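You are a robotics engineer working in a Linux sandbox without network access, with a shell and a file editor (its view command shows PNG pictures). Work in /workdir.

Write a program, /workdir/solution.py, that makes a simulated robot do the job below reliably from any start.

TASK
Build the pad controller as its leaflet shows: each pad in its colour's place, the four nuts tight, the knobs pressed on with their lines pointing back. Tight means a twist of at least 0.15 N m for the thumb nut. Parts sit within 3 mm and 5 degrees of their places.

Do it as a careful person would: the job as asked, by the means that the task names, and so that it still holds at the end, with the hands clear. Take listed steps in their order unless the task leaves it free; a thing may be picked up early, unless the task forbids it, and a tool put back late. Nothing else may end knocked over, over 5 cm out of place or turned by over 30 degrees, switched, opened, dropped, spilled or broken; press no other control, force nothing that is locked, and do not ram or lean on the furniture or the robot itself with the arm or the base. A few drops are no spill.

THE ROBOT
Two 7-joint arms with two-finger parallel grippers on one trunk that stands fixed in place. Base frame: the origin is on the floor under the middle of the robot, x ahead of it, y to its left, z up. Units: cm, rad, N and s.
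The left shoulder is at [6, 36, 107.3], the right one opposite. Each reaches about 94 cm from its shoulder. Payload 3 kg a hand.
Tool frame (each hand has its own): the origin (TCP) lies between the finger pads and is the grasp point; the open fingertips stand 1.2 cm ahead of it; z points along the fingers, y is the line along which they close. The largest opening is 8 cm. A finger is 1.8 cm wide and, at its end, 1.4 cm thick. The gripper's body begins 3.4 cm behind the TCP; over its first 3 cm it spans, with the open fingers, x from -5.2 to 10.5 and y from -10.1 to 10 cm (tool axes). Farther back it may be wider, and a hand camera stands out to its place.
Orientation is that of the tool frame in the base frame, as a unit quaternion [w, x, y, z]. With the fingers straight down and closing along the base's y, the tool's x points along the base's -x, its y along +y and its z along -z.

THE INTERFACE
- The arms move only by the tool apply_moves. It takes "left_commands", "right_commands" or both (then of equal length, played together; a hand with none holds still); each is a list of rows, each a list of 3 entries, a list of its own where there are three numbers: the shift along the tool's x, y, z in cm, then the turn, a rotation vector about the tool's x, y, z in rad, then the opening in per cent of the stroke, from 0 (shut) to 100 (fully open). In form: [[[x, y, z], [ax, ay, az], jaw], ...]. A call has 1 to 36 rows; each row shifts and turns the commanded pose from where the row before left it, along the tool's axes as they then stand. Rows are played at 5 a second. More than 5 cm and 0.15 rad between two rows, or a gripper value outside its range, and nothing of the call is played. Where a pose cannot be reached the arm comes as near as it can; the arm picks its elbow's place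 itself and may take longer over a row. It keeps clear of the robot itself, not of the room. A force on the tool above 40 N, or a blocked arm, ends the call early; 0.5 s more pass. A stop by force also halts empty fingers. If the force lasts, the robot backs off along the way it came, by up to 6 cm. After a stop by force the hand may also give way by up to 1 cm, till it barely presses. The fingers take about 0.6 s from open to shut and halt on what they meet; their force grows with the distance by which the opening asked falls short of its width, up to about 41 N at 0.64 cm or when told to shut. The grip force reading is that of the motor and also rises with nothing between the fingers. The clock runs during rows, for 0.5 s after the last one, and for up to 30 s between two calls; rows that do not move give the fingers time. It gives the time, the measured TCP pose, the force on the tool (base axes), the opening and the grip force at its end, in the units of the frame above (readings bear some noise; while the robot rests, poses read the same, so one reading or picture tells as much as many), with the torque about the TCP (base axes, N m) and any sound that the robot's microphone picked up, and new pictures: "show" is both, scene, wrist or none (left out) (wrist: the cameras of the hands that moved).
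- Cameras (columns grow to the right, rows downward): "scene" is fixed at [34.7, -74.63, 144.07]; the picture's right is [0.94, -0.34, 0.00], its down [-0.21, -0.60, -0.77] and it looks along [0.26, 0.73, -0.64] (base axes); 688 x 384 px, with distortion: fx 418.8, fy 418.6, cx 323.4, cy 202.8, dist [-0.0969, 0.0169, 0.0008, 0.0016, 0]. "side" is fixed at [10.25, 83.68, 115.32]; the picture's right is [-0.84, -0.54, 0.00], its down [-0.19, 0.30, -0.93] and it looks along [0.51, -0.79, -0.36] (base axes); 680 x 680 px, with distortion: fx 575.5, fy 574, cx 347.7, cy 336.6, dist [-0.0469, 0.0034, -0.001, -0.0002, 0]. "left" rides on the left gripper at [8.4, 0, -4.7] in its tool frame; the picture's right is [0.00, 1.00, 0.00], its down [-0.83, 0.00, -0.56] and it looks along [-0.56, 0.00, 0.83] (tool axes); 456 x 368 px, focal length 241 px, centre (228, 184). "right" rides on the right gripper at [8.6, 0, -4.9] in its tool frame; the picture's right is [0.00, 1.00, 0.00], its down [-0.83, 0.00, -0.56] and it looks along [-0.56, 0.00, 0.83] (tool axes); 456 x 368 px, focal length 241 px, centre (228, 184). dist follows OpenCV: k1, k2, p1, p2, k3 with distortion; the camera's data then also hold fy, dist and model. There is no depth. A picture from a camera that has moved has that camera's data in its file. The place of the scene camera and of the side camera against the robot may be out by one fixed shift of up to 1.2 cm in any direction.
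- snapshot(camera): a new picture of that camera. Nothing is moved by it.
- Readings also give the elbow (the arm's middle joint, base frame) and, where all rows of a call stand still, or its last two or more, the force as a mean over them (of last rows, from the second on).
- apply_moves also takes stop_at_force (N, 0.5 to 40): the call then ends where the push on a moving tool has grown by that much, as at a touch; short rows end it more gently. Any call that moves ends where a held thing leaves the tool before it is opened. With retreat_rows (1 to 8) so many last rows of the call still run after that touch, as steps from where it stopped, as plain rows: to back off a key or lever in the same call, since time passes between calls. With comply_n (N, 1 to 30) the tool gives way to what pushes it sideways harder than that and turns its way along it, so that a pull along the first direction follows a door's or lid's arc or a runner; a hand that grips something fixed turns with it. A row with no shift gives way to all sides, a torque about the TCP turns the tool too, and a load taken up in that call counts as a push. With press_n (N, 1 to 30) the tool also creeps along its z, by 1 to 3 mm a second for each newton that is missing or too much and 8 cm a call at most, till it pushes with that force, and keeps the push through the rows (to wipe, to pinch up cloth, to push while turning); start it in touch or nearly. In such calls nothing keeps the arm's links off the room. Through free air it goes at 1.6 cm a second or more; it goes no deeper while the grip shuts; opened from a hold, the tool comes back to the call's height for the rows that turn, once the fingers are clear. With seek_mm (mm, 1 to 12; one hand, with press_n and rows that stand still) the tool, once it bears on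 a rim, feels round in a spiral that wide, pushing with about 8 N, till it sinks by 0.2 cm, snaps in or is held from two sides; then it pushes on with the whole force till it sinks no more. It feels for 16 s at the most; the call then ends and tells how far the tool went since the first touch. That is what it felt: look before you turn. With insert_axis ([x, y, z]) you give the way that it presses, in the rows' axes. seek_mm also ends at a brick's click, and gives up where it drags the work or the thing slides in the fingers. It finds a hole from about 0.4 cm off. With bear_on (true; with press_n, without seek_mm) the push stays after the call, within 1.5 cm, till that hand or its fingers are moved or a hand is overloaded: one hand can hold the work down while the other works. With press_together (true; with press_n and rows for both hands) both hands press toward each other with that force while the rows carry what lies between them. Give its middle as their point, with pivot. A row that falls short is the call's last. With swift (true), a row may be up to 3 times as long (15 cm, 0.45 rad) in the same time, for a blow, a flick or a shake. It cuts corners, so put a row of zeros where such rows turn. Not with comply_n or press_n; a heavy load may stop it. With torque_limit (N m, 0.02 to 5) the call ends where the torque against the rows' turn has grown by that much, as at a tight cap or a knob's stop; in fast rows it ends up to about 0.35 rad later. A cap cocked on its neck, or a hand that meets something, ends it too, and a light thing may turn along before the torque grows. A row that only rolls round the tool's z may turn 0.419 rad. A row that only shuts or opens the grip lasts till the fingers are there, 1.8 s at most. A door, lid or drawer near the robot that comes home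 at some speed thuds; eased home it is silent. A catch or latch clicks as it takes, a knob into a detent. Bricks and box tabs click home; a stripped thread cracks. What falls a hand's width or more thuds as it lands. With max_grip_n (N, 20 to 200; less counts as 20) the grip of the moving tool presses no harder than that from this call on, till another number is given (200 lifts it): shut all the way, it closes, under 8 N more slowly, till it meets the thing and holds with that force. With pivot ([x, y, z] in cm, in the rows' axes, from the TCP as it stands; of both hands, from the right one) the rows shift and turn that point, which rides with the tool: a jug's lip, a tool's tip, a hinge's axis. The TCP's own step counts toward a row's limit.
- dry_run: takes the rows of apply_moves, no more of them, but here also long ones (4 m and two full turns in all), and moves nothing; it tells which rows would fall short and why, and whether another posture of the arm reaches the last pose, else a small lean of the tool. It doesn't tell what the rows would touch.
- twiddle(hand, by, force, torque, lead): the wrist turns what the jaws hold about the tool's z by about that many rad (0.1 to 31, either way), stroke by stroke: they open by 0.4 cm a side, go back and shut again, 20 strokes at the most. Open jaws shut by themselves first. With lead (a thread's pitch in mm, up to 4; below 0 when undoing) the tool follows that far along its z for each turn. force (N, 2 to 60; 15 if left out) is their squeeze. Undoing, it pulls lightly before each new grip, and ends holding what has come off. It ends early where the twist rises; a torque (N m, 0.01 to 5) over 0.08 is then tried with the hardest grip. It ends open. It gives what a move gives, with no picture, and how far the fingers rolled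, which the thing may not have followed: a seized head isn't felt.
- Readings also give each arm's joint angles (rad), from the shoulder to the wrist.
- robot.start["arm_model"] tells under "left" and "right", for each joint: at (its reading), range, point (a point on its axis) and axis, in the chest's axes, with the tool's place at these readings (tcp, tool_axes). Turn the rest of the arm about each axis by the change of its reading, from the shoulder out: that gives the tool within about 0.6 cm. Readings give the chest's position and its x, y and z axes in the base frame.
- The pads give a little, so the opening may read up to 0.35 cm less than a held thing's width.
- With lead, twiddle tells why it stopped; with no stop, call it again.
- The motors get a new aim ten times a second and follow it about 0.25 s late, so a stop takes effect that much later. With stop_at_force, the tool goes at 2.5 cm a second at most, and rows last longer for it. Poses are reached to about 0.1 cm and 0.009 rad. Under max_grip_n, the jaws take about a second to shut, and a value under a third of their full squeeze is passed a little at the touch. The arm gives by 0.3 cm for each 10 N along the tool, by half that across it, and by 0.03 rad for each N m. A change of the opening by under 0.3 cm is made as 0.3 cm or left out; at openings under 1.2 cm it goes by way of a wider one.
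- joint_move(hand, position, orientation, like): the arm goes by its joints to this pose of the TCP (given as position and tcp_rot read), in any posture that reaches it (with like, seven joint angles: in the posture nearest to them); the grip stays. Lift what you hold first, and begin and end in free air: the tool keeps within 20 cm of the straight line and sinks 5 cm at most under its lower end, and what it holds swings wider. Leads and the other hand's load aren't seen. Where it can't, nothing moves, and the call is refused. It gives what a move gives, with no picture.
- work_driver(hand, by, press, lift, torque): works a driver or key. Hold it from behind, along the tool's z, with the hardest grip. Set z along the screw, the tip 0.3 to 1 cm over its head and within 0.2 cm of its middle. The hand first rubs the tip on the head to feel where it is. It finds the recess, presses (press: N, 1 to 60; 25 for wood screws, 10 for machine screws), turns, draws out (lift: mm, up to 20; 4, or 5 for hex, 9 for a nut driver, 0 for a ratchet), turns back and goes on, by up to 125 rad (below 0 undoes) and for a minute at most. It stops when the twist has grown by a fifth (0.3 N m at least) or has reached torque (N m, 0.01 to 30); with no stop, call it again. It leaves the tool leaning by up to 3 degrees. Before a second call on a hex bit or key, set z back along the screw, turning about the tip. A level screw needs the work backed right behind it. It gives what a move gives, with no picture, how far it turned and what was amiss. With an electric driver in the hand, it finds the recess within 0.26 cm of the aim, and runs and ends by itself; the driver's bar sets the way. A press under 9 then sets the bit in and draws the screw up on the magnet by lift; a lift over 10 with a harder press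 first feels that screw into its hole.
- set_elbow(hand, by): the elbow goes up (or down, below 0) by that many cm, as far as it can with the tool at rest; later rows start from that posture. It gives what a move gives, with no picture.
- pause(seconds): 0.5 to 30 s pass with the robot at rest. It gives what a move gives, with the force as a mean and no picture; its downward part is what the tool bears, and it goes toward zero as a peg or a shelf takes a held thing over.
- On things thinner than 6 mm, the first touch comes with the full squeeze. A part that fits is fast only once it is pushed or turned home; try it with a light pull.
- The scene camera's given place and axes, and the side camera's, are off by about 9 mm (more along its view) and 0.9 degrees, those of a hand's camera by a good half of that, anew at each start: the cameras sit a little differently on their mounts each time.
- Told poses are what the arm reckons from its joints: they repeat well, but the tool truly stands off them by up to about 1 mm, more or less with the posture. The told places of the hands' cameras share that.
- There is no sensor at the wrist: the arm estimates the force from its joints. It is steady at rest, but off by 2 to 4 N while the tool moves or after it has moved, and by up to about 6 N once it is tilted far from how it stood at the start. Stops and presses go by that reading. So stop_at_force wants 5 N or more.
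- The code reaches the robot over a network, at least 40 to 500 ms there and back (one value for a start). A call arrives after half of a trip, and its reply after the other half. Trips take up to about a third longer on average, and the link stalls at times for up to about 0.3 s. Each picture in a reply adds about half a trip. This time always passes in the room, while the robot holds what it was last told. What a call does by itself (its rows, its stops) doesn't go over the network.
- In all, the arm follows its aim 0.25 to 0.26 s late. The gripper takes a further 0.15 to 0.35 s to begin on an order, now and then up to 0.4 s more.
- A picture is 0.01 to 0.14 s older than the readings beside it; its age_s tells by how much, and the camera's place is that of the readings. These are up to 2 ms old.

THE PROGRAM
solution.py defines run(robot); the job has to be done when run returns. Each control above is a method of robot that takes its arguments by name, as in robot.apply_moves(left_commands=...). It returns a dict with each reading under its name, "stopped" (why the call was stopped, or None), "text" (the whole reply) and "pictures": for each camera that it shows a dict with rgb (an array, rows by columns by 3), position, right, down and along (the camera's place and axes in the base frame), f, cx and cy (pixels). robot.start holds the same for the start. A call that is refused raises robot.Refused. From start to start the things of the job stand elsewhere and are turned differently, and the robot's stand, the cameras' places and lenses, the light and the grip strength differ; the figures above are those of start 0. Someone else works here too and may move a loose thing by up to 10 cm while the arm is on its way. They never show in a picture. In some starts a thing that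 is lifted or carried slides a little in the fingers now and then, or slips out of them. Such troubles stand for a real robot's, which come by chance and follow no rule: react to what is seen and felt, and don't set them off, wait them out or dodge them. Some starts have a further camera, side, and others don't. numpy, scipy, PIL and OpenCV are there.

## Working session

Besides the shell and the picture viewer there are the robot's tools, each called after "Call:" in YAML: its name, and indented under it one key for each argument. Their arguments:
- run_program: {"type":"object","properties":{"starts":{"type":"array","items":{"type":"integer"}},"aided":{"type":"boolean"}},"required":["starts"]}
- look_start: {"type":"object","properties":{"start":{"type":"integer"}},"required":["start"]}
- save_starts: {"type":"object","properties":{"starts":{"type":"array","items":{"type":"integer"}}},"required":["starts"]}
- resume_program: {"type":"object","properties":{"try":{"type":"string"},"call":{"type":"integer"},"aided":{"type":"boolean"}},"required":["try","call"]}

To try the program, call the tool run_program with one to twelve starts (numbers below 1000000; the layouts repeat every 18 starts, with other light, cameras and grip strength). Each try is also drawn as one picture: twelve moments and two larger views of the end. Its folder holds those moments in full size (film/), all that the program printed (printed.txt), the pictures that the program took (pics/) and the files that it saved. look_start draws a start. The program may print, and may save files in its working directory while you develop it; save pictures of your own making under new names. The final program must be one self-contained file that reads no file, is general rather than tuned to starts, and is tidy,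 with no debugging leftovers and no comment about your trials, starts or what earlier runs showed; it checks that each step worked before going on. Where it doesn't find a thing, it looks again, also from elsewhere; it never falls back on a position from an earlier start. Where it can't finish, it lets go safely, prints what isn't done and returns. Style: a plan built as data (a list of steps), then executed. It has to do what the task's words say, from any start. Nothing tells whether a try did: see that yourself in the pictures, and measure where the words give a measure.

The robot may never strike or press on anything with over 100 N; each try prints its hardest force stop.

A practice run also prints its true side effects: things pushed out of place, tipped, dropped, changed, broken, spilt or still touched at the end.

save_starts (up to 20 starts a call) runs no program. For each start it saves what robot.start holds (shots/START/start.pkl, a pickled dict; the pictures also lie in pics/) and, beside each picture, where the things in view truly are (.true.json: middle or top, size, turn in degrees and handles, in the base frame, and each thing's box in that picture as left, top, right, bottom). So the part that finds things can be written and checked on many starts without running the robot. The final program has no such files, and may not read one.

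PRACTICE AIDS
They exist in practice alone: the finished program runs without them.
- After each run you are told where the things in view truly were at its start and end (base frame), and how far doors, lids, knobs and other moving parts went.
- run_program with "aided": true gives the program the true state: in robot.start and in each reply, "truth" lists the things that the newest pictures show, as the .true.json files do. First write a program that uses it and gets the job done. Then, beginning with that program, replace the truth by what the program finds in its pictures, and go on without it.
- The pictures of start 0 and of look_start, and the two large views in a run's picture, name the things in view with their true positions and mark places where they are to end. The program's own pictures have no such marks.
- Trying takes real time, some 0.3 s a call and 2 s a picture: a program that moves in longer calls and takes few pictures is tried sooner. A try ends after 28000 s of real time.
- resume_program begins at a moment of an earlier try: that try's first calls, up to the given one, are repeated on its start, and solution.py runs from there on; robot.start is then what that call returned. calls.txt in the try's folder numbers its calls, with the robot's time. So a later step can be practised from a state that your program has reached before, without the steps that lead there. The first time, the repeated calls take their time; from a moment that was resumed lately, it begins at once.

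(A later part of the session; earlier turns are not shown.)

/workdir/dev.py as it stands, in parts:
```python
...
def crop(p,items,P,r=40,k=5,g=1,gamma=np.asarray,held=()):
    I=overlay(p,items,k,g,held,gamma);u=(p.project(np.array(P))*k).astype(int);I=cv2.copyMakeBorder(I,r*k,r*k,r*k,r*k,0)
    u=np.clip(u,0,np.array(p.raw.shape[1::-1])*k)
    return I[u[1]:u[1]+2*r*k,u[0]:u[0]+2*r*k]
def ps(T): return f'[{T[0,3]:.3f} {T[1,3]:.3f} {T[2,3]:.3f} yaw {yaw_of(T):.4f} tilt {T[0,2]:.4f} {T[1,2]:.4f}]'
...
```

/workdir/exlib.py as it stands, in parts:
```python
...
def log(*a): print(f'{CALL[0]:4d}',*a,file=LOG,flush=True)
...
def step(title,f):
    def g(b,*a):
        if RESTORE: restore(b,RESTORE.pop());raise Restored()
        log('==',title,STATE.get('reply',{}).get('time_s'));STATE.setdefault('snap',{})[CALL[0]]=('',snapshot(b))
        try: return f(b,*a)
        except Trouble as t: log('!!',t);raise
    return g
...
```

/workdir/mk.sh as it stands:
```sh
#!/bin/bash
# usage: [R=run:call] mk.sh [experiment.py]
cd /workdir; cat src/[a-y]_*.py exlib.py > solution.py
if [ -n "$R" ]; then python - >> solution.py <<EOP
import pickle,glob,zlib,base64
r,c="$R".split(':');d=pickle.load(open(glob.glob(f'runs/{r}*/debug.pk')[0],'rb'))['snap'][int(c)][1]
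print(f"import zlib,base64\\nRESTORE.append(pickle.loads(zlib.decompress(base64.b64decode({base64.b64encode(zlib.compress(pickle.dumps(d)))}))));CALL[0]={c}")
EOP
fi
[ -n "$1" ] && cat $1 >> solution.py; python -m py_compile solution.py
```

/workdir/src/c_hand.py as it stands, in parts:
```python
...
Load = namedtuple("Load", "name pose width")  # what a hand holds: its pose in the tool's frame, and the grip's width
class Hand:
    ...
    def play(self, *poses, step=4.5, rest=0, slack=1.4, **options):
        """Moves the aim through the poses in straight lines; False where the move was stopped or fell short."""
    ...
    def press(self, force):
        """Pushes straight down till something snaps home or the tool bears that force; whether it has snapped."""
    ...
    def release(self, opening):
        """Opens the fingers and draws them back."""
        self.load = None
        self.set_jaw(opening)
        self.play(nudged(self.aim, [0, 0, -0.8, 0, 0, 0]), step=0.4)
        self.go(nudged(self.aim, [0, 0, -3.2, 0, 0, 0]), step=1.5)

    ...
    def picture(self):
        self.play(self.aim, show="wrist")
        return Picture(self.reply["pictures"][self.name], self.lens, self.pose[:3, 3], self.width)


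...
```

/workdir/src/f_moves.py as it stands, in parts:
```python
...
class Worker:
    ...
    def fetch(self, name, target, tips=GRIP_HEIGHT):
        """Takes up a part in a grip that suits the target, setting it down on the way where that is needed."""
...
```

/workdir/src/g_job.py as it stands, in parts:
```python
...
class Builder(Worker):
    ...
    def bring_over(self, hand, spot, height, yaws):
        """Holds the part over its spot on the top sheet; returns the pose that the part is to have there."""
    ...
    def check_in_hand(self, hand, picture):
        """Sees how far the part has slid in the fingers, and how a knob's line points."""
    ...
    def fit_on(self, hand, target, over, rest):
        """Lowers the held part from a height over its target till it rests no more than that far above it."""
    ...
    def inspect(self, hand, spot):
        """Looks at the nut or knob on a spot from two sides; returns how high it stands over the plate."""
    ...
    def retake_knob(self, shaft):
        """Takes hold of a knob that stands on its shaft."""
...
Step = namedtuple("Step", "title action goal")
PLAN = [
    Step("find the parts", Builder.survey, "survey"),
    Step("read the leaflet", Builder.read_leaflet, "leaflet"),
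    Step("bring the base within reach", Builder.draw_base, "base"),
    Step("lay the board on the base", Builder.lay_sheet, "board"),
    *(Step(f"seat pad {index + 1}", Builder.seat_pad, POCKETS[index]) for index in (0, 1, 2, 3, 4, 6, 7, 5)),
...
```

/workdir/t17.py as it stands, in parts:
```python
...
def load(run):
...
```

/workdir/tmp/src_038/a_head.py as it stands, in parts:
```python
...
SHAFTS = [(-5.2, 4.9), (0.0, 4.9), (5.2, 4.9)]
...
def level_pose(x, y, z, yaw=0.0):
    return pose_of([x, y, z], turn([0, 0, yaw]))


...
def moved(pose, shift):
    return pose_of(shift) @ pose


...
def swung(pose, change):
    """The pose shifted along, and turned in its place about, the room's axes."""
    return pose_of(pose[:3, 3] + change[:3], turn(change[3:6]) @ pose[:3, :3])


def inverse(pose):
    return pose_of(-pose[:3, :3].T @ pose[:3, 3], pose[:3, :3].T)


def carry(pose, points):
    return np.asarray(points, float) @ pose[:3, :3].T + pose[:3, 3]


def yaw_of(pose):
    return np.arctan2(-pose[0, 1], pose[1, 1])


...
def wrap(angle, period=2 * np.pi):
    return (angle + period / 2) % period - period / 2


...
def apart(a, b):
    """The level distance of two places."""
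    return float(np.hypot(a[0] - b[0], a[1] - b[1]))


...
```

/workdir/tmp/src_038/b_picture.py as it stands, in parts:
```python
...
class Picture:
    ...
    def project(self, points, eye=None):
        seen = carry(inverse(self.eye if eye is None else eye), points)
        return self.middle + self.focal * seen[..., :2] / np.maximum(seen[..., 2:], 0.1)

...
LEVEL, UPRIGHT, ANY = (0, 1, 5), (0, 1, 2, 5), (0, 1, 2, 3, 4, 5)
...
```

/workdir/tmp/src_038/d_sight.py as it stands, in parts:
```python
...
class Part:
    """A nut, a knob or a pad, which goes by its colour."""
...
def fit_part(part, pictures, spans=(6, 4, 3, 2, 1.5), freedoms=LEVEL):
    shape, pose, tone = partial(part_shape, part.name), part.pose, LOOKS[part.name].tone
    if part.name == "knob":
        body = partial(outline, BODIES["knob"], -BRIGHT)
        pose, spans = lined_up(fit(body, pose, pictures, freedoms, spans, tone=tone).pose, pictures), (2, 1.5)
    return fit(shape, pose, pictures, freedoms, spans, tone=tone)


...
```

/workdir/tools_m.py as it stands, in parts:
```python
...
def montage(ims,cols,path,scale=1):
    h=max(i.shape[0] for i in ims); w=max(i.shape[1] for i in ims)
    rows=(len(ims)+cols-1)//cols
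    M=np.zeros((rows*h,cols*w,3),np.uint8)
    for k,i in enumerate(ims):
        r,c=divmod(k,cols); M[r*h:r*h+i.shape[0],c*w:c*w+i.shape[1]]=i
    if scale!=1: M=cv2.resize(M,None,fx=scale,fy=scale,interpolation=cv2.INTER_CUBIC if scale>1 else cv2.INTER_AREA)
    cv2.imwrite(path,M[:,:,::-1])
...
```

```bash
cd /workdir; cat > t18.py <<'EOF'
from t17 import *
P=load('038_start104');p=P[912];p.opening=1.87;rng=np.random.default_rng(0);R=[]
for k in range(60):
    d=rng.normal(0,[.12,.06,.15]);pose=level_pose(*(carry(p.tool,d+[0,0,1.78])),yaw_of(p.tool)-np.pi/2-0.26)
    hand=NS(load=Load('knob',inverse(p.tool)@pose,1.85));o=hand.load;Builder.check_in_hand(None,hand,p)
    T=p.tool@hand.load.pose;R.append((np.degrees(yaw_of(T)),*d,T[2,3],hand.load is o))
R=np.array(R);R=R[R[:,0].argsort()];print(R[:6],R[-4:],R[:,5].mean(),sep='\n')
out=[]
for n in (937,939,956,958,960,962,965,971):
    p=P[n];T=level_pose(70.9,-2.0,76.85 if p.hand=='left' else 76.8,np.radians(-89));u=p.project(T[:3,3])
    if (u>0).all() and (u<[456,368]).all():
        f=fit_part(Part('knob',T),[p],(8,6,4,3,2),LEVEL);print(n,ps(f.pose),np.degrees(yaw_of(f.pose)),f.share)
        out.append(crop(p,[(partial(part_shape,'knob'),f.pose)],carry(f.pose,[0,0,1]),25,6,1.5,softened))
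montage(out,4,'tmp/m1.png',1)
EOF
python t18.py
```

```text
left 0.8828250401284109 [ 0.653 -0.02   1.244 -0.001  0.002 -0.005]
right 0.9948914431673053 [ 0.096 -0.105  0.175  0.006  0.002  0.   ]
[[-92.422   0.095   0.051   0.011  79.65    0.   ]
 [-92.115   0.084  -0.071  -0.099  79.655   0.   ]
 [-92.038   0.108   0.006  -0.112  79.664   0.   ]
 [-91.665   0.074  -0.009  -0.221  79.646   0.   ]
 [-91.55    0.036  -0.006  -0.178  79.628   0.   ]
 [-91.512   0.013  -0.005   0.03   79.615   0.   ]]
[[-88.977   0.125   0.084   0.173  79.415   1.   ]
 [-88.977  -0.064  -0.014   0.272  79.316   1.   ]
 [-88.977   0.198   0.055   0.16   79.428   1.   ]
 [-88.977   0.123  -0.116  -0.036  79.624   1.   ]]
0.23333333333333334
971 [71.001 -1.817 76.800 yaw -1.4215 tilt 0.0000 0.0000] -81.44368424274003 0.9761904761904762
```

```bash
cd /workdir; cat > ex20.py <<'EOF'
_grips=grips;SPIN=[0]
def grips(part,tips):
    for c in _grips(part,tips):
        if part.name=='knob':
            off=wrap(yaw_of(c.pose)-np.pi/2-yaw_of(part.pose));c=c._replace(cost=c.cost+5*abs(wrap(off-SPIN[0]))*(abs(off)<.3))
        yield c
def state(b,hand,tag):
    p=hand.picture();pl=yaw_of(b.scene.poses['plate'])
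    T=[t for t in hand.reply['truth'] if 'knob' in t['name']];t=min(T,key=lambda t:apart(t['centre'],hand.pose[:3,3]),default=None)
    ty=None if t is None or apart(t['centre'],hand.pose[:3,3])>1.5 else (t['yaw'],t['foot_top_z'],t.get('tilt'))
    held=hand.load and round(np.degrees(yaw_of(hand.pose@hand.load.pose)),1)
    log('STATE',tag,'true',ty,'held',held,'tool',round(np.degrees(yaw_of(hand.pose)),1),'plate',round(np.degrees(pl),1),'w',hand.width,'T',hand.reply[hand.name+'_torque'])
def knob(b,shaft):
    scene=b.scene;SPIN[0]=[0.26,-0.26,0.26][SHAFTS.index(shaft)]
    hand=b.fetch('knob',carry(scene.poses['plate'],[*shaft,0]));state(b,hand,'picked')
    t=moved(b.bring_over(hand,shaft,2.8,[0]),[0,0,0.13]);state(b,hand,'over')
    b.fit_on(hand,t,1.6,0.4);state(b,hand,'on')
    s=hand.press(29);state(b,hand,f'pressed {s}')
    scene.mounted[shaft]=Part('knob',hand.pose@hand.load.pose);hand.release(3.0);state(b,hand,'released')
    if shaft==SHAFTS[0]: b.inspect(hand,shaft);return
    hand=b.retake_knob(shaft);state(b,hand,'retaken')
    for k in range(3):
        hand.play(swung(hand.aim,np.r_[0,0,0,0,0,0.06]),rest=2);state(b,hand,'twist')
    hand.release(3.0);state(b,hand,'released');b.inspect(hand,shaft)
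PLAN[4:]=[Step('plate',step('plate',Builder.lay_sheet),'plate')]+[Step('knob',step('knob',knob),s) for s in SHAFTS]
EOF
./mk.sh ex20.py
```

```text
(no output)
```

Call:
run_program:
  starts: [104,103,110]
  aided: true

```text
start 104: the program ran to its end; ended at 761 s after 382 calls; force stops 0; side effects: none; picture: runs/039_start104/film.png
truly, at the start (base frame, cm): pad circuit board middle [62.5, 23.0, 77.3], turned 0.0 degrees; face plate middle [62.0, -27.0, 76.1], turned 176.0 degrees; yellow drum pad middle [47.0, 7.3, 74.7], turned 8.0 degrees; purple drum pad middle [45.1, 26.2, 74.7], turned -111.0 degrees; purple drum pad middle [51.5, -14.1, 74.7], turned 144.0 degrees; blue drum pad middle [47.3, -0.9, 74.7], turned 68.0 degrees; red drum pad middle [43.4, -12.6, 74.7], turned 140.0 degrees; yellow drum pad middle [56.9, -5.0, 74.7], turned -2.0 degrees; red drum pad middle [50.4, -7.6, 74.7], turned -16.0 degrees; blue drum pad middle [54.3, 6.4, 74.7], turned 48.0 degrees; thumb nut middle [54.4, -44.2, 74.7], turned 120.0 degrees; thumb nut middle [44.6, -29.3, 74.7], turned 168.0 degrees; thumb nut middle [60.7, -39.7, 74.7], turned -177.0 degrees; thumb nut middle [88.3, -21.6, 74.7], turned 134.0 degrees; black knob middle [51.7, 36.5, 74.9], turned 66.0 degrees; black knob middle [61.4, 36.2, 74.9], turned -134.0 degrees
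truly, at the end (base frame, cm): pad circuit board middle [66.0, -2.0, 76.9], turned -90.0 degrees; face plate middle [66.1, -2.0, 76.6], turned -90.0 degrees; yellow drum pad middle [47.0, 7.3, 74.7], turned 8.0 degrees; purple drum pad middle [45.1, 26.2, 74.7], turned -111.0 degrees; purple drum pad middle [51.5, -14.1, 74.7], turned 144.0 degrees; blue drum pad middle [47.3, -0.9, 74.7], turned 68.0 degrees; red drum pad middle [43.4, -12.6, 74.7], turned 140.0 degrees; yellow drum pad middle [45.0, -19.2, 74.7], turned 0.0 degrees; red drum pad middle [50.4, -7.6, 74.7], turned -16.0 degrees; blue drum pad middle [45.7, 13.5, 74.7], turned 45.0 degrees; thumb nut middle [54.4, -44.2, 74.7], turned 120.0 degrees; thumb nut middle [44.6, -29.3, 74.7], turned 168.0 degrees; thumb nut middle [60.7, -39.7, 74.7], turned -177.0 degrees; thumb nut middle [88.3, -21.6, 74.7], turned 134.0 degrees; black knob middle [70.9, -2.0, 77.7], turned -99.0 degrees; black knob middle [71.0, 3.2, 77.7], turned -90.0 degrees
The controller is built.
calls 382 pics 94 sim 761.3 real 537 cpu 25

start 103: the program ran to its end; ended at 802 s after 393 calls; force stops 0; side effects: none; picture: runs/039_start103/film.png
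truly, at the start (base frame, cm): pad circuit board middle [58.1, 22.1, 77.3], turned -3.0 degrees; face plate middle [55.9, -27.9, 76.1], turned -179.0 degrees; yellow drum pad middle [41.4, 4.6, 74.7], turned 59.0 degrees; purple drum pad middle [39.8, 18.6, 74.7], turned 60.0 degrees; purple drum pad middle [38.2, -13.6, 74.7], turned 176.0 degrees; blue drum pad middle [51.1, 4.0, 74.7], turned -106.0 degrees; red drum pad middle [44.4, -10.7, 74.7], turned -112.0 degrees; yellow drum pad middle [51.2, -12.0, 74.7], turned -45.0 degrees; red drum pad middle [38.6, -20.4, 74.7], turned 54.0 degrees; blue drum pad middle [52.2, -3.2, 74.7], turned -69.0 degrees; thumb nut middle [56.1, -42.9, 74.7], turned 24.0 degrees; thumb nut middle [45.6, -49.1, 74.7], turned 104.0 degrees; thumb nut middle [58.2, -50.0, 74.7], turned -99.0 degrees; thumb nut middle [80.9, -19.5, 74.7], turned 167.0 degrees; black knob middle [41.6, 25.1, 74.9], turned 81.0 degrees; black knob middle [52.6, 35.9, 74.9], turned -128.0 degrees
truly, at the end (base frame, cm): pad circuit board middle [58.6, -2.0, 76.9], turned -90.0 degrees; face plate middle [58.6, -2.0, 76.6], turned -90.0 degrees; yellow drum pad middle [41.4, 4.6, 74.7], turned 59.0 degrees; purple drum pad middle [39.8, 18.6, 74.7], turned 60.0 degrees; purple drum pad middle [38.2, -13.6, 74.7], turned 176.0 degrees; blue drum pad middle [38.4, -7.0, 74.7], turned -103.0 degrees; red drum pad middle [44.4, -10.7, 74.7], turned -112.0 degrees; yellow drum pad middle [44.1, -3.7, 74.7], turned -45.0 degrees; red drum pad middle [38.6, -20.4, 74.7], turned 54.0 degrees; blue drum pad middle [44.1, 11.0, 74.7], turned -45.0 degrees; thumb nut middle [56.1, -42.9, 74.7], turned 24.0 degrees; thumb nut middle [45.6, -49.1, 74.7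], turned 104.0 degrees; thumb nut middle [58.2, -50.0, 74.7], turned -99.0 degrees; thumb nut middle [80.9, -19.5, 74.7], turned 167.0 degrees; black knob middle [63.5, 3.2, 77.7], turned -89.0 degrees; black knob middle [63.5, -2.0, 77.7], turned -90.0 degrees
knob: the knob isn't as it was seen
The controller is built.
calls 393 pics 100 sim 802.2 real 572 cpu 26

start 110: the program ran to its end; ended at 700 s after 392 calls; force stops 0; side effects: none; picture: runs/039_start110/film.png
truly, at the start (base frame, cm): pad circuit board middle [58.5, 13.7, 77.3], turned 5.0 degrees; face plate middle [58.9, -39.1, 76.1], turned -179.0 degrees; yellow drum pad middle [45.8, -10.5, 74.7], turned -94.0 degrees; purple drum pad middle [40.8, 16.3, 74.7], turned -153.0 degrees; purple drum pad middle [50.4, -22.8, 74.7], turned -6.0 degrees; blue drum pad middle [48.6, -28.4, 74.7], turned -88.0 degrees; red drum pad middle [37.4, -14.7, 74.7], turned -82.0 degrees; yellow drum pad middle [42.0, -0.6, 74.7], turned -35.0 degrees; red drum pad middle [50.1, -3.5, 74.7], turned -66.0 degrees; blue drum pad middle [52.1, -12.6, 74.7], turned 131.0 degrees; thumb nut middle [47.8, -49.8, 74.7], turned -157.0 degrees; thumb nut middle [41.0, -23.9, 74.7], turned 24.0 degrees; thumb nut middle [42.0, -56.2, 74.7], turned -174.0 degrees; thumb nut middle [76.3, -54.7, 74.7], turned 68.0 degrees; black knob middle [44.3, 26.2, 74.9], turned -70.0 degrees; black knob middle [49.7, 27.7, 74.9], turned -108.0 degrees
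truly, at the end (base frame, cm): pad circuit board middle [59.1, -12.1, 76.9], turned -90.0 degrees; face plate middle [59.1, -12.1, 76.6], turned -90.0 degrees; yellow drum pad middle [45.8, -10.5, 74.7], turned -94.0 degrees; purple drum pad middle [40.8, 16.3, 74.7], turned -153.0 degrees; purple drum pad middle [44.8, -19.3, 74.7], turned 0.0 degrees; blue drum pad middle [42.5, -29.2, 74.7], turned -90.0 degrees; red drum pad middle [37.4, -14.7, 74.7], turned -82.0 degrees; yellow drum pad middle [42.0, -0.6, 74.7], turned -35.0 degrees; red drum pad middle [41.8, 6.8, 74.7], turned -59.0 degrees; blue drum pad middle [40.3, -6.8, 74.7], turned 136.0 degrees; thumb nut middle [47.8, -49.8, 74.7], turned -157.0 degrees; thumb nut middle [41.0, -23.9, 74.7], turned 24.0 degrees; thumb nut middle [42.0, -56.2, 74.7], turned -174.0 degrees; thumb nut middle [76.3, -54.7, 74.7], turned 68.0 degrees; black knob middle [64.0, -17.2, 77.7], turned -91.0 degrees; black knob middle [64.0, -12.0, 77.7], turned -90.0 degrees
The controller is built.
calls 392 pics 93 sim 699.8 real 500 cpu 24
```

```bash
cd /workdir; for d in runs/039_*; do echo $d; grep -E "STATE|  inspect|!!|Error" $d/log.txt | cut -c1-150; done
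```

```text
runs/039_start103
 210 STATE picked true (82.0, [75.0, 76.8], 0) held 82.1 tool -172.9 plate -89.6 w 1.94 T [-0.04, -0.05, -0.17]
 213 STATE over true (-90.0, [79.4, 81.2], 0) held -91.1 tool 15.2 plate -89.6 w 1.94 T [-0.1, -0.09, -0.07]
 220 STATE on true (-89.0, [76.9, 78.7], 0) held -89.6 tool 16.7 plate -89.6 w 1.94 T [-0.01, -0.17, 0.04]
 227 STATE pressed True true (-89.0, [76.8, 78.6], 0) held -89.6 tool 16.7 plate -89.6 w 1.94 T [0.06, -0.22, 0.1]
 231 STATE released true (-89.0, [76.8, 78.6], 0) held None tool 16.7 plate -89.6 w 3.05 T [-0.3, -0.08, -0.17]
 238   inspect knob 0.127 [63.533 3.288 76.827 y-1.553 t0.000 0.000] askew 0.6 true [63.5  3.3 77.7] -89.0 tilt 0 [76.8, 78.6]
 242 !! the knob isn't as it was seen
 260 STATE picked true (-128.0, [75.0, 76.8], 0) held -128.2 tool -53.2 plate -89.6 w 1.94 T [-0.03, -0.1, -0.02]
 263 STATE over true (-89.0, [79.4, 81.2], 0) held -89.3 tool -14.8 plate -89.5 w 1.94 T [-0.05, -0.01, -0.05]
 271 STATE on true (-90.0, [76.9, 78.7], 0) held -89.6 tool -15.2 plate -89.5 w 1.94 T [-0.19, -0.05, 0.01]
 280 STATE pressed True true (-90.0, [76.8, 78.6], 0) held -89.5 tool -15.1 plate -89.5 w 1.94 T [-0.15, -0.13, 0.03]
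 284 STATE released true (-90.0, [76.8, 78.6], 0) held None tool -15.1 plate -89.5 w 3.05 T [-0.02, -0.04, 0.03]
 288   inspect knob 0.106 [63.551 -1.962 76.806 y-1.580 t0.000 0.000] askew -1.0 true [63.5 -2.  77.7] -90.0 tilt 0 [76.8, 78.6]
 292 STATE retaken true (-90.0, [76.8, 78.6], 0) held -90.5 tool 30.3 plate -89.5 w 1.94 T [-0.21, -0.1, -0.09]
 294 STATE twist true (-89.0, [76.8, 78.6], 0) held -87.4 tool 33.4 plate -89.5 w 1.92 T [-0.12, -0.06, -0.21]
 296 STATE twist true (-90.0, [76.8, 78.6], 0) held -84.2 tool 36.6 plate -89.5 w 1.9 T [-0.11, -0.01, -0.12]
 298 STATE twist true (-90.0, [76.8, 78.6], 0) held -80.5 tool 40.2 plate -89.5 w 1.87 T [-0.14, -0.11, -0.21]
 302 STATE released true (-90.0, [76.8, 78.6], 0) held None tool 40.2 plate -89.5 w 2.98 T [-0.18, 0.02, -0.04]
 306   inspect knob 0.122 [63.536 -1.991 76.822 y-1.573 t0.000 0.000] askew -0.6 true [63.5 -2.  77.7] -90.0 tilt 0 [76.8, 78.6]
 340 STATE picked true None held -43.9 tool 61.1 plate -89.5 w 1.94 T [-0.2, -0.02, 0.07]
 343 STATE over true None held -88.7 tool 15.2 plate -89.6 w 1.94 T [-0.15, -0.07, -0.13]
 354 STATE on true None held -89.7 tool 14.3 plate -89.6 w 1.94 T [-0.08, -0.01, -0.01]
 363 STATE pressed True true None held -89.7 tool 14.2 plate -89.6 w 1.92 T [-0.11, -0.04, -0.07]
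 367 STATE released true None held None tool 14.2 plate -89.6 w 3.02 T [-0.43, 0.08, -0.06]
 374   inspect knob 0.095 [63.571 -7.146 76.795 y-1.569 t0.000 0.000] askew -0.3 true [63.5 -2.  77.7] -90.0 tilt 0 [76.8, 78.6]
 378 STATE retaken true None held -89.9 tool -135.0 plate -89.6 w 1.87 T [-0.07, 0.02, 0.0]
 380 STATE twist true None held -87.3 tool -132.4 plate -89.6 w 1.87 T [-0.09, -0.05, -0.38]
 382 STATE twist true None held -83.8 tool -128.9 plate -89.6 w 1.87 T [-0.15, -0.08, -0.34]
 384 STATE twist true None held -80.3 tool -125.4 plate -89.6 w 1.9 T [-0.09, 0.02, -0.34]
 388 STATE released true None held None tool -124.8 plate -89.6 w 3.0 T [-0.17, -0.1, -0.12]
 392   inspect knob 0.133 [63.577 -7.149 76.833 y-1.563 t0.000 0.000] askew 0.1 true [63.5 -2.  77.7] -90.0 tilt 0 [76.8, 78.6]
runs/039_start104
 201 STATE picked true (-134.0, [74.9, 76.8], 0) held -134.1 tool -29.1 plate -90.4 w 1.94 T [0.09, 0.03, -0.18]
 204 STATE over true (-91.0, [79.5, 81.3], 0) held -89.9 tool 14.4 plate -90.4 w 1.94 T [0.2, 0.41, -0.04]
 211 STATE on true (-91.0, [76.9, 78.7], 0) held -90.4 tool 13.9 plate -90.4 w 1.94 T [0.25, 0.38, -0.06]
 220 STATE pressed True true (-89.0, [76.8, 78.6], 0) held -90.5 tool 13.8 plate -90.4 w 1.94 T [0.28, 0.24, -0.01]
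 224 STATE released true (-90.0, [76.8, 78.6], 0) held None tool 13.8 plate -90.4 w 3.05 T [0.33, 0.21, 0.07]
 228   inspect knob 0.130 [71.058 3.222 76.830 y-1.574 t0.000 0.000] askew 0.2 true [71.   3.2 77.7] -90.0 tilt 0 [76.8, 78.6]
 254 STATE picked true (102.0, [75.0, 76.8], 0) held 102.0 tool 177.0 plate -90.4 w 1.94 T [0.17, 0.2, -0.01]
 257 STATE over true (-91.0, [79.6, 81.4], 1) held -91.5 tool -15.7 plate -90.4 w 1.94 T [0.09, 0.23, -0.07]
 264 STATE on true (-90.0, [76.9, 78.7], 0) held -90.4 tool -14.6 plate -90.4 w 1.94 T [0.12, 0.33, 0.09]
 277 STATE pressed True true (-100.0, [76.8, 78.6], 0) held -90.2 tool -14.4 plate -90.4 w 1.89 T [-0.09, 0.11, 0.08]
 281 STATE released true (-99.0, [76.8, 78.6], 0) held None tool -14.4 plate -90.4 w 3.0 T [0.1, 0.21, -0.07]
 285   inspect knob 0.118 [70.963 -1.911 76.818 y-1.749 t0.000 0.000] askew -9.8 true [70.9 -1.9 77.7] -99.0 tilt 0 [76.8, 78.6]
 289 STATE retaken true (-99.0, [76.8, 78.6], 0) held -100.2 tool -165.1 plate -90.4 w 1.97 T [0.34, 0.12, 0.13]
 291 STATE twist true (-99.0, [76.8, 78.6], 0) held -97.0 tool -161.8 plate -90.4 w 1.97 T [0.02, 0.05, -0.04]
 293 STATE twist true (-99.0, [76.8, 78.6], 0) held -93.6 tool -158.4 plate -90.4 w 1.94 T [0.33, 0.33, -0.04]
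 295 STATE twist true (-99.0, [76.8, 78.6], 0) held -90.1 tool -154.9 plate -90.4 w 1.92 T [0.21, 0.42, -0.07]
 299 STATE released true (-99.0, [76.8, 78.6], 0) held None tool -154.9 plate -90.4 w 3.02 T [0.14, 0.35, 0.03]
 303   inspect knob 0.151 [71.001 -1.949 76.851 y-1.743 t0.000 0.000] askew -9.5 true [71.  -2.  77.7] -99.0 tilt 0 [76.8, 78.6]
 336 STATE picked true None held -73.0 tool 32.0 plate -90.4 w 1.94 T [0.21, -0.42, 0.14]
 339 STATE over true None held -88.8 tool 14.8 plate -90.5 w 1.94 T [0.36, -0.22, -0.03]
 348 STATE on true None held -90.5 tool 13.1 plate -90.5 w 1.94 T [0.09, -0.11, 0.06]
 355 STATE pressed True true None held -90.6 tool 13.0 plate -90.5 w 1.94 T [0.15, -0.25, 0.0]
 359 STATE released true None held None tool 13.0 plate -90.5 w 3.05 T [0.02, -0.21, -0.06]
 363   inspect knob 0.038 [71.022 -7.212 76.738 y-1.585 t0.000 0.000] askew -0.3 true [71.  -2.  77.7] -99.0 tilt 0 [76.8, 78.6]
 367 STATE retaken true None held -90.8 tool 134.7 plate -90.5 w 1.86 T [0.3, -0.14, -0.04]
 369 STATE twist true None held -87.5 tool 138.1 plate -90.5 w 1.89 T [0.07, -0.15, -0.16]
 371 STATE twist true None held -84.4 tool 141.1 plate -90.5 w 1.89 T [0.06, -0.13, -0.09]
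 373 STATE twist true None held -80.8 tool 144.7 plate -90.5 w 1.92 T [0.11, -0.32, -0.15]
 377 STATE released true None held None tool 145.2 plate -90.5 w 3.02 T [0.27, -0.15, 0.12]
 381   inspect knob 0.034 [70.976 -7.230 76.734 y-1.579 t0.000 0.000] askew 0.0 true [70.9 -2.  77.7] -99.0 tilt 0 [76.8, 78.6]
runs/039_start110
 246 STATE picked true None held 102.3 tool -152.7 plate -90.2 w 1.93 T [-0.02, -0.13, 0.06]
 249 STATE over true None held -91.1 tool 14.9 plate -89.7 w 1.93 T [-0.05, 0.11, 0.05]
 260 STATE on true None held -89.6 tool 16.4 plate -89.7 w 1.93 T [-0.15, -0.23, 0.12]
 269 STATE pressed True true None held -89.6 tool 16.4 plate -89.7 w 1.93 T [0.07, -0.11, 0.14]
 273 STATE released true None held None tool 16.4 plate -89.7 w 3.02 T [-0.11, -0.19, -0.04]
 277   inspect knob 0.144 [63.907 -6.909 76.844 y-1.550 t0.000 0.000] askew 0.9 true [49.7 27.7 74.9] -108.0 tilt 0 [74.0, 75.8]
 286 STATE picked true (-108.0, [75.0, 76.8], 0) held -108.0 tool -33.0 plate -89.7 w 1.93 T [0.21, -0.03, 0.11]
 289 STATE over true (-90.0, [79.4, 81.2], 0) held -89.7 tool -14.5 plate -89.7 w 1.93 T [-0.14, -0.05, 0.32]
 300 STATE on true (-90.0, [76.9, 78.8], 1) held -89.7 tool -14.5 plate -89.7 w 1.93 T [0.02, -0.08, 0.25]
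 309 STATE pressed True true (-90.0, [76.8, 78.6], 0) held -89.5 tool -14.3 plate -89.7 w 1.93 T [-0.07, -0.11, 0.21]
 313 STATE released true (-90.0, [76.8, 78.6], 0) held None tool -14.4 plate -89.7 w 3.02 T [0.15, -0.08, 0.05]
 317   inspect knob 0.181 [63.946 -12.092 76.881 y-1.569 t0.000 0.000] askew -0.2 true [ 64.  -12.   77.7] -90.0 tilt 0 [76.8, 78.6]
 321 STATE retaken true (-90.0, [76.8, 78.6], 0) held -89.9 tool -30.1 plate -89.7 w 1.93 T [-0.01, -0.1, 0.23]
 323 STATE twist true (-89.0, [76.8, 78.6], 0) held -87.3 tool -27.5 plate -89.7 w 1.93 T [0.19, -0.3, -0.06]
 325 STATE twist true (-89.0, [76.8, 78.6], 0) held -83.4 tool -23.7 plate -89.7 w 1.94 T [-0.08, -0.02, -0.15]
 327 STATE twist true (-90.0, [76.8, 78.6], 0) held -79.7 tool -19.9 plate -89.7 w 1.94 T [0.28, -0.17, -0.13]
 331 STATE released true (-90.0, [76.8, 78.6], 0) held None tool -19.9 plate -89.7 w 3.04 T [-0.03, -0.02, 0.19]
 335   inspect knob 0.161 [63.909 -12.090 76.861 y-1.577 t0.000 0.000] askew -0.6 true [ 63.9 -12.   77.7] -90.0 tilt 0 [76.8, 78.6]
 345 STATE picked true (-70.0, [75.0, 76.8], 0) held -70.2 tool 34.8 plate -89.7 w 1.93 T [-0.16, -0.1, -0.03]
 348 STATE over true (-89.0, [79.5, 81.3], 0) held -88.3 tool 15.2 plate -90.2 w 1.93 T [-0.42, -0.02, -0.07]
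 356 STATE on true (-91.0, [76.9, 78.7], 0) held -90.2 tool 13.3 plate -90.2 w 1.93 T [-0.12, -0.01, 0.0]
 365 STATE pressed True true (-91.0, [76.8, 78.6], 0) held -90.2 tool 13.3 plate -90.2 w 1.93 T [-0.18, -0.24, 0.1]
 369 STATE released true (-91.0, [76.8, 78.6], 0) held None tool 13.3 plate -90.2 w 3.02 T [-0.1, -0.1, -0.04]
 373   inspect knob 0.034 [64.038 -17.198 76.734 y-1.584 t0.000 0.000] askew -0.5 true [ 64.  -17.2  77.7] -91.0 tilt 0 [76.8, 78.6]
 377 STATE retaken true (-91.0, [76.8, 78.6], 0) held -90.8 tool 14.9 plate -90.2 w 1.93 T [-0.01, 0.0, 0.11]
 379 STATE twist true (-90.0, [76.8, 78.6], 0) held -87.8 tool 17.9 plate -90.2 w 1.93 T [-0.2, 0.03, -0.29]
 381 STATE twist true (-90.0, [76.8, 78.6], 0) held -84.6 tool 21.1 plate -90.2 w 1.94 T [-0.32, 0.16, -0.23]
 383 STATE twist true (-90.0, [76.8, 78.6], 0) held -81.0 tool 24.7 plate -90.2 w 1.94 T [-0.27, 0.15, -0.22]
 387 STATE released true (-91.0, [76.8, 78.6], 0) held None tool 25.2 plate -90.2 w 3.04 T [-0.26, -0.14, -0.13]
 391   inspect knob 0.037 [64.015 -17.176 76.737 y-1.582 t0.000 0.000] askew -0.4 true [ 64.  -17.2  77.7] -91.0 tilt 0 [76.8, 78.6]
```

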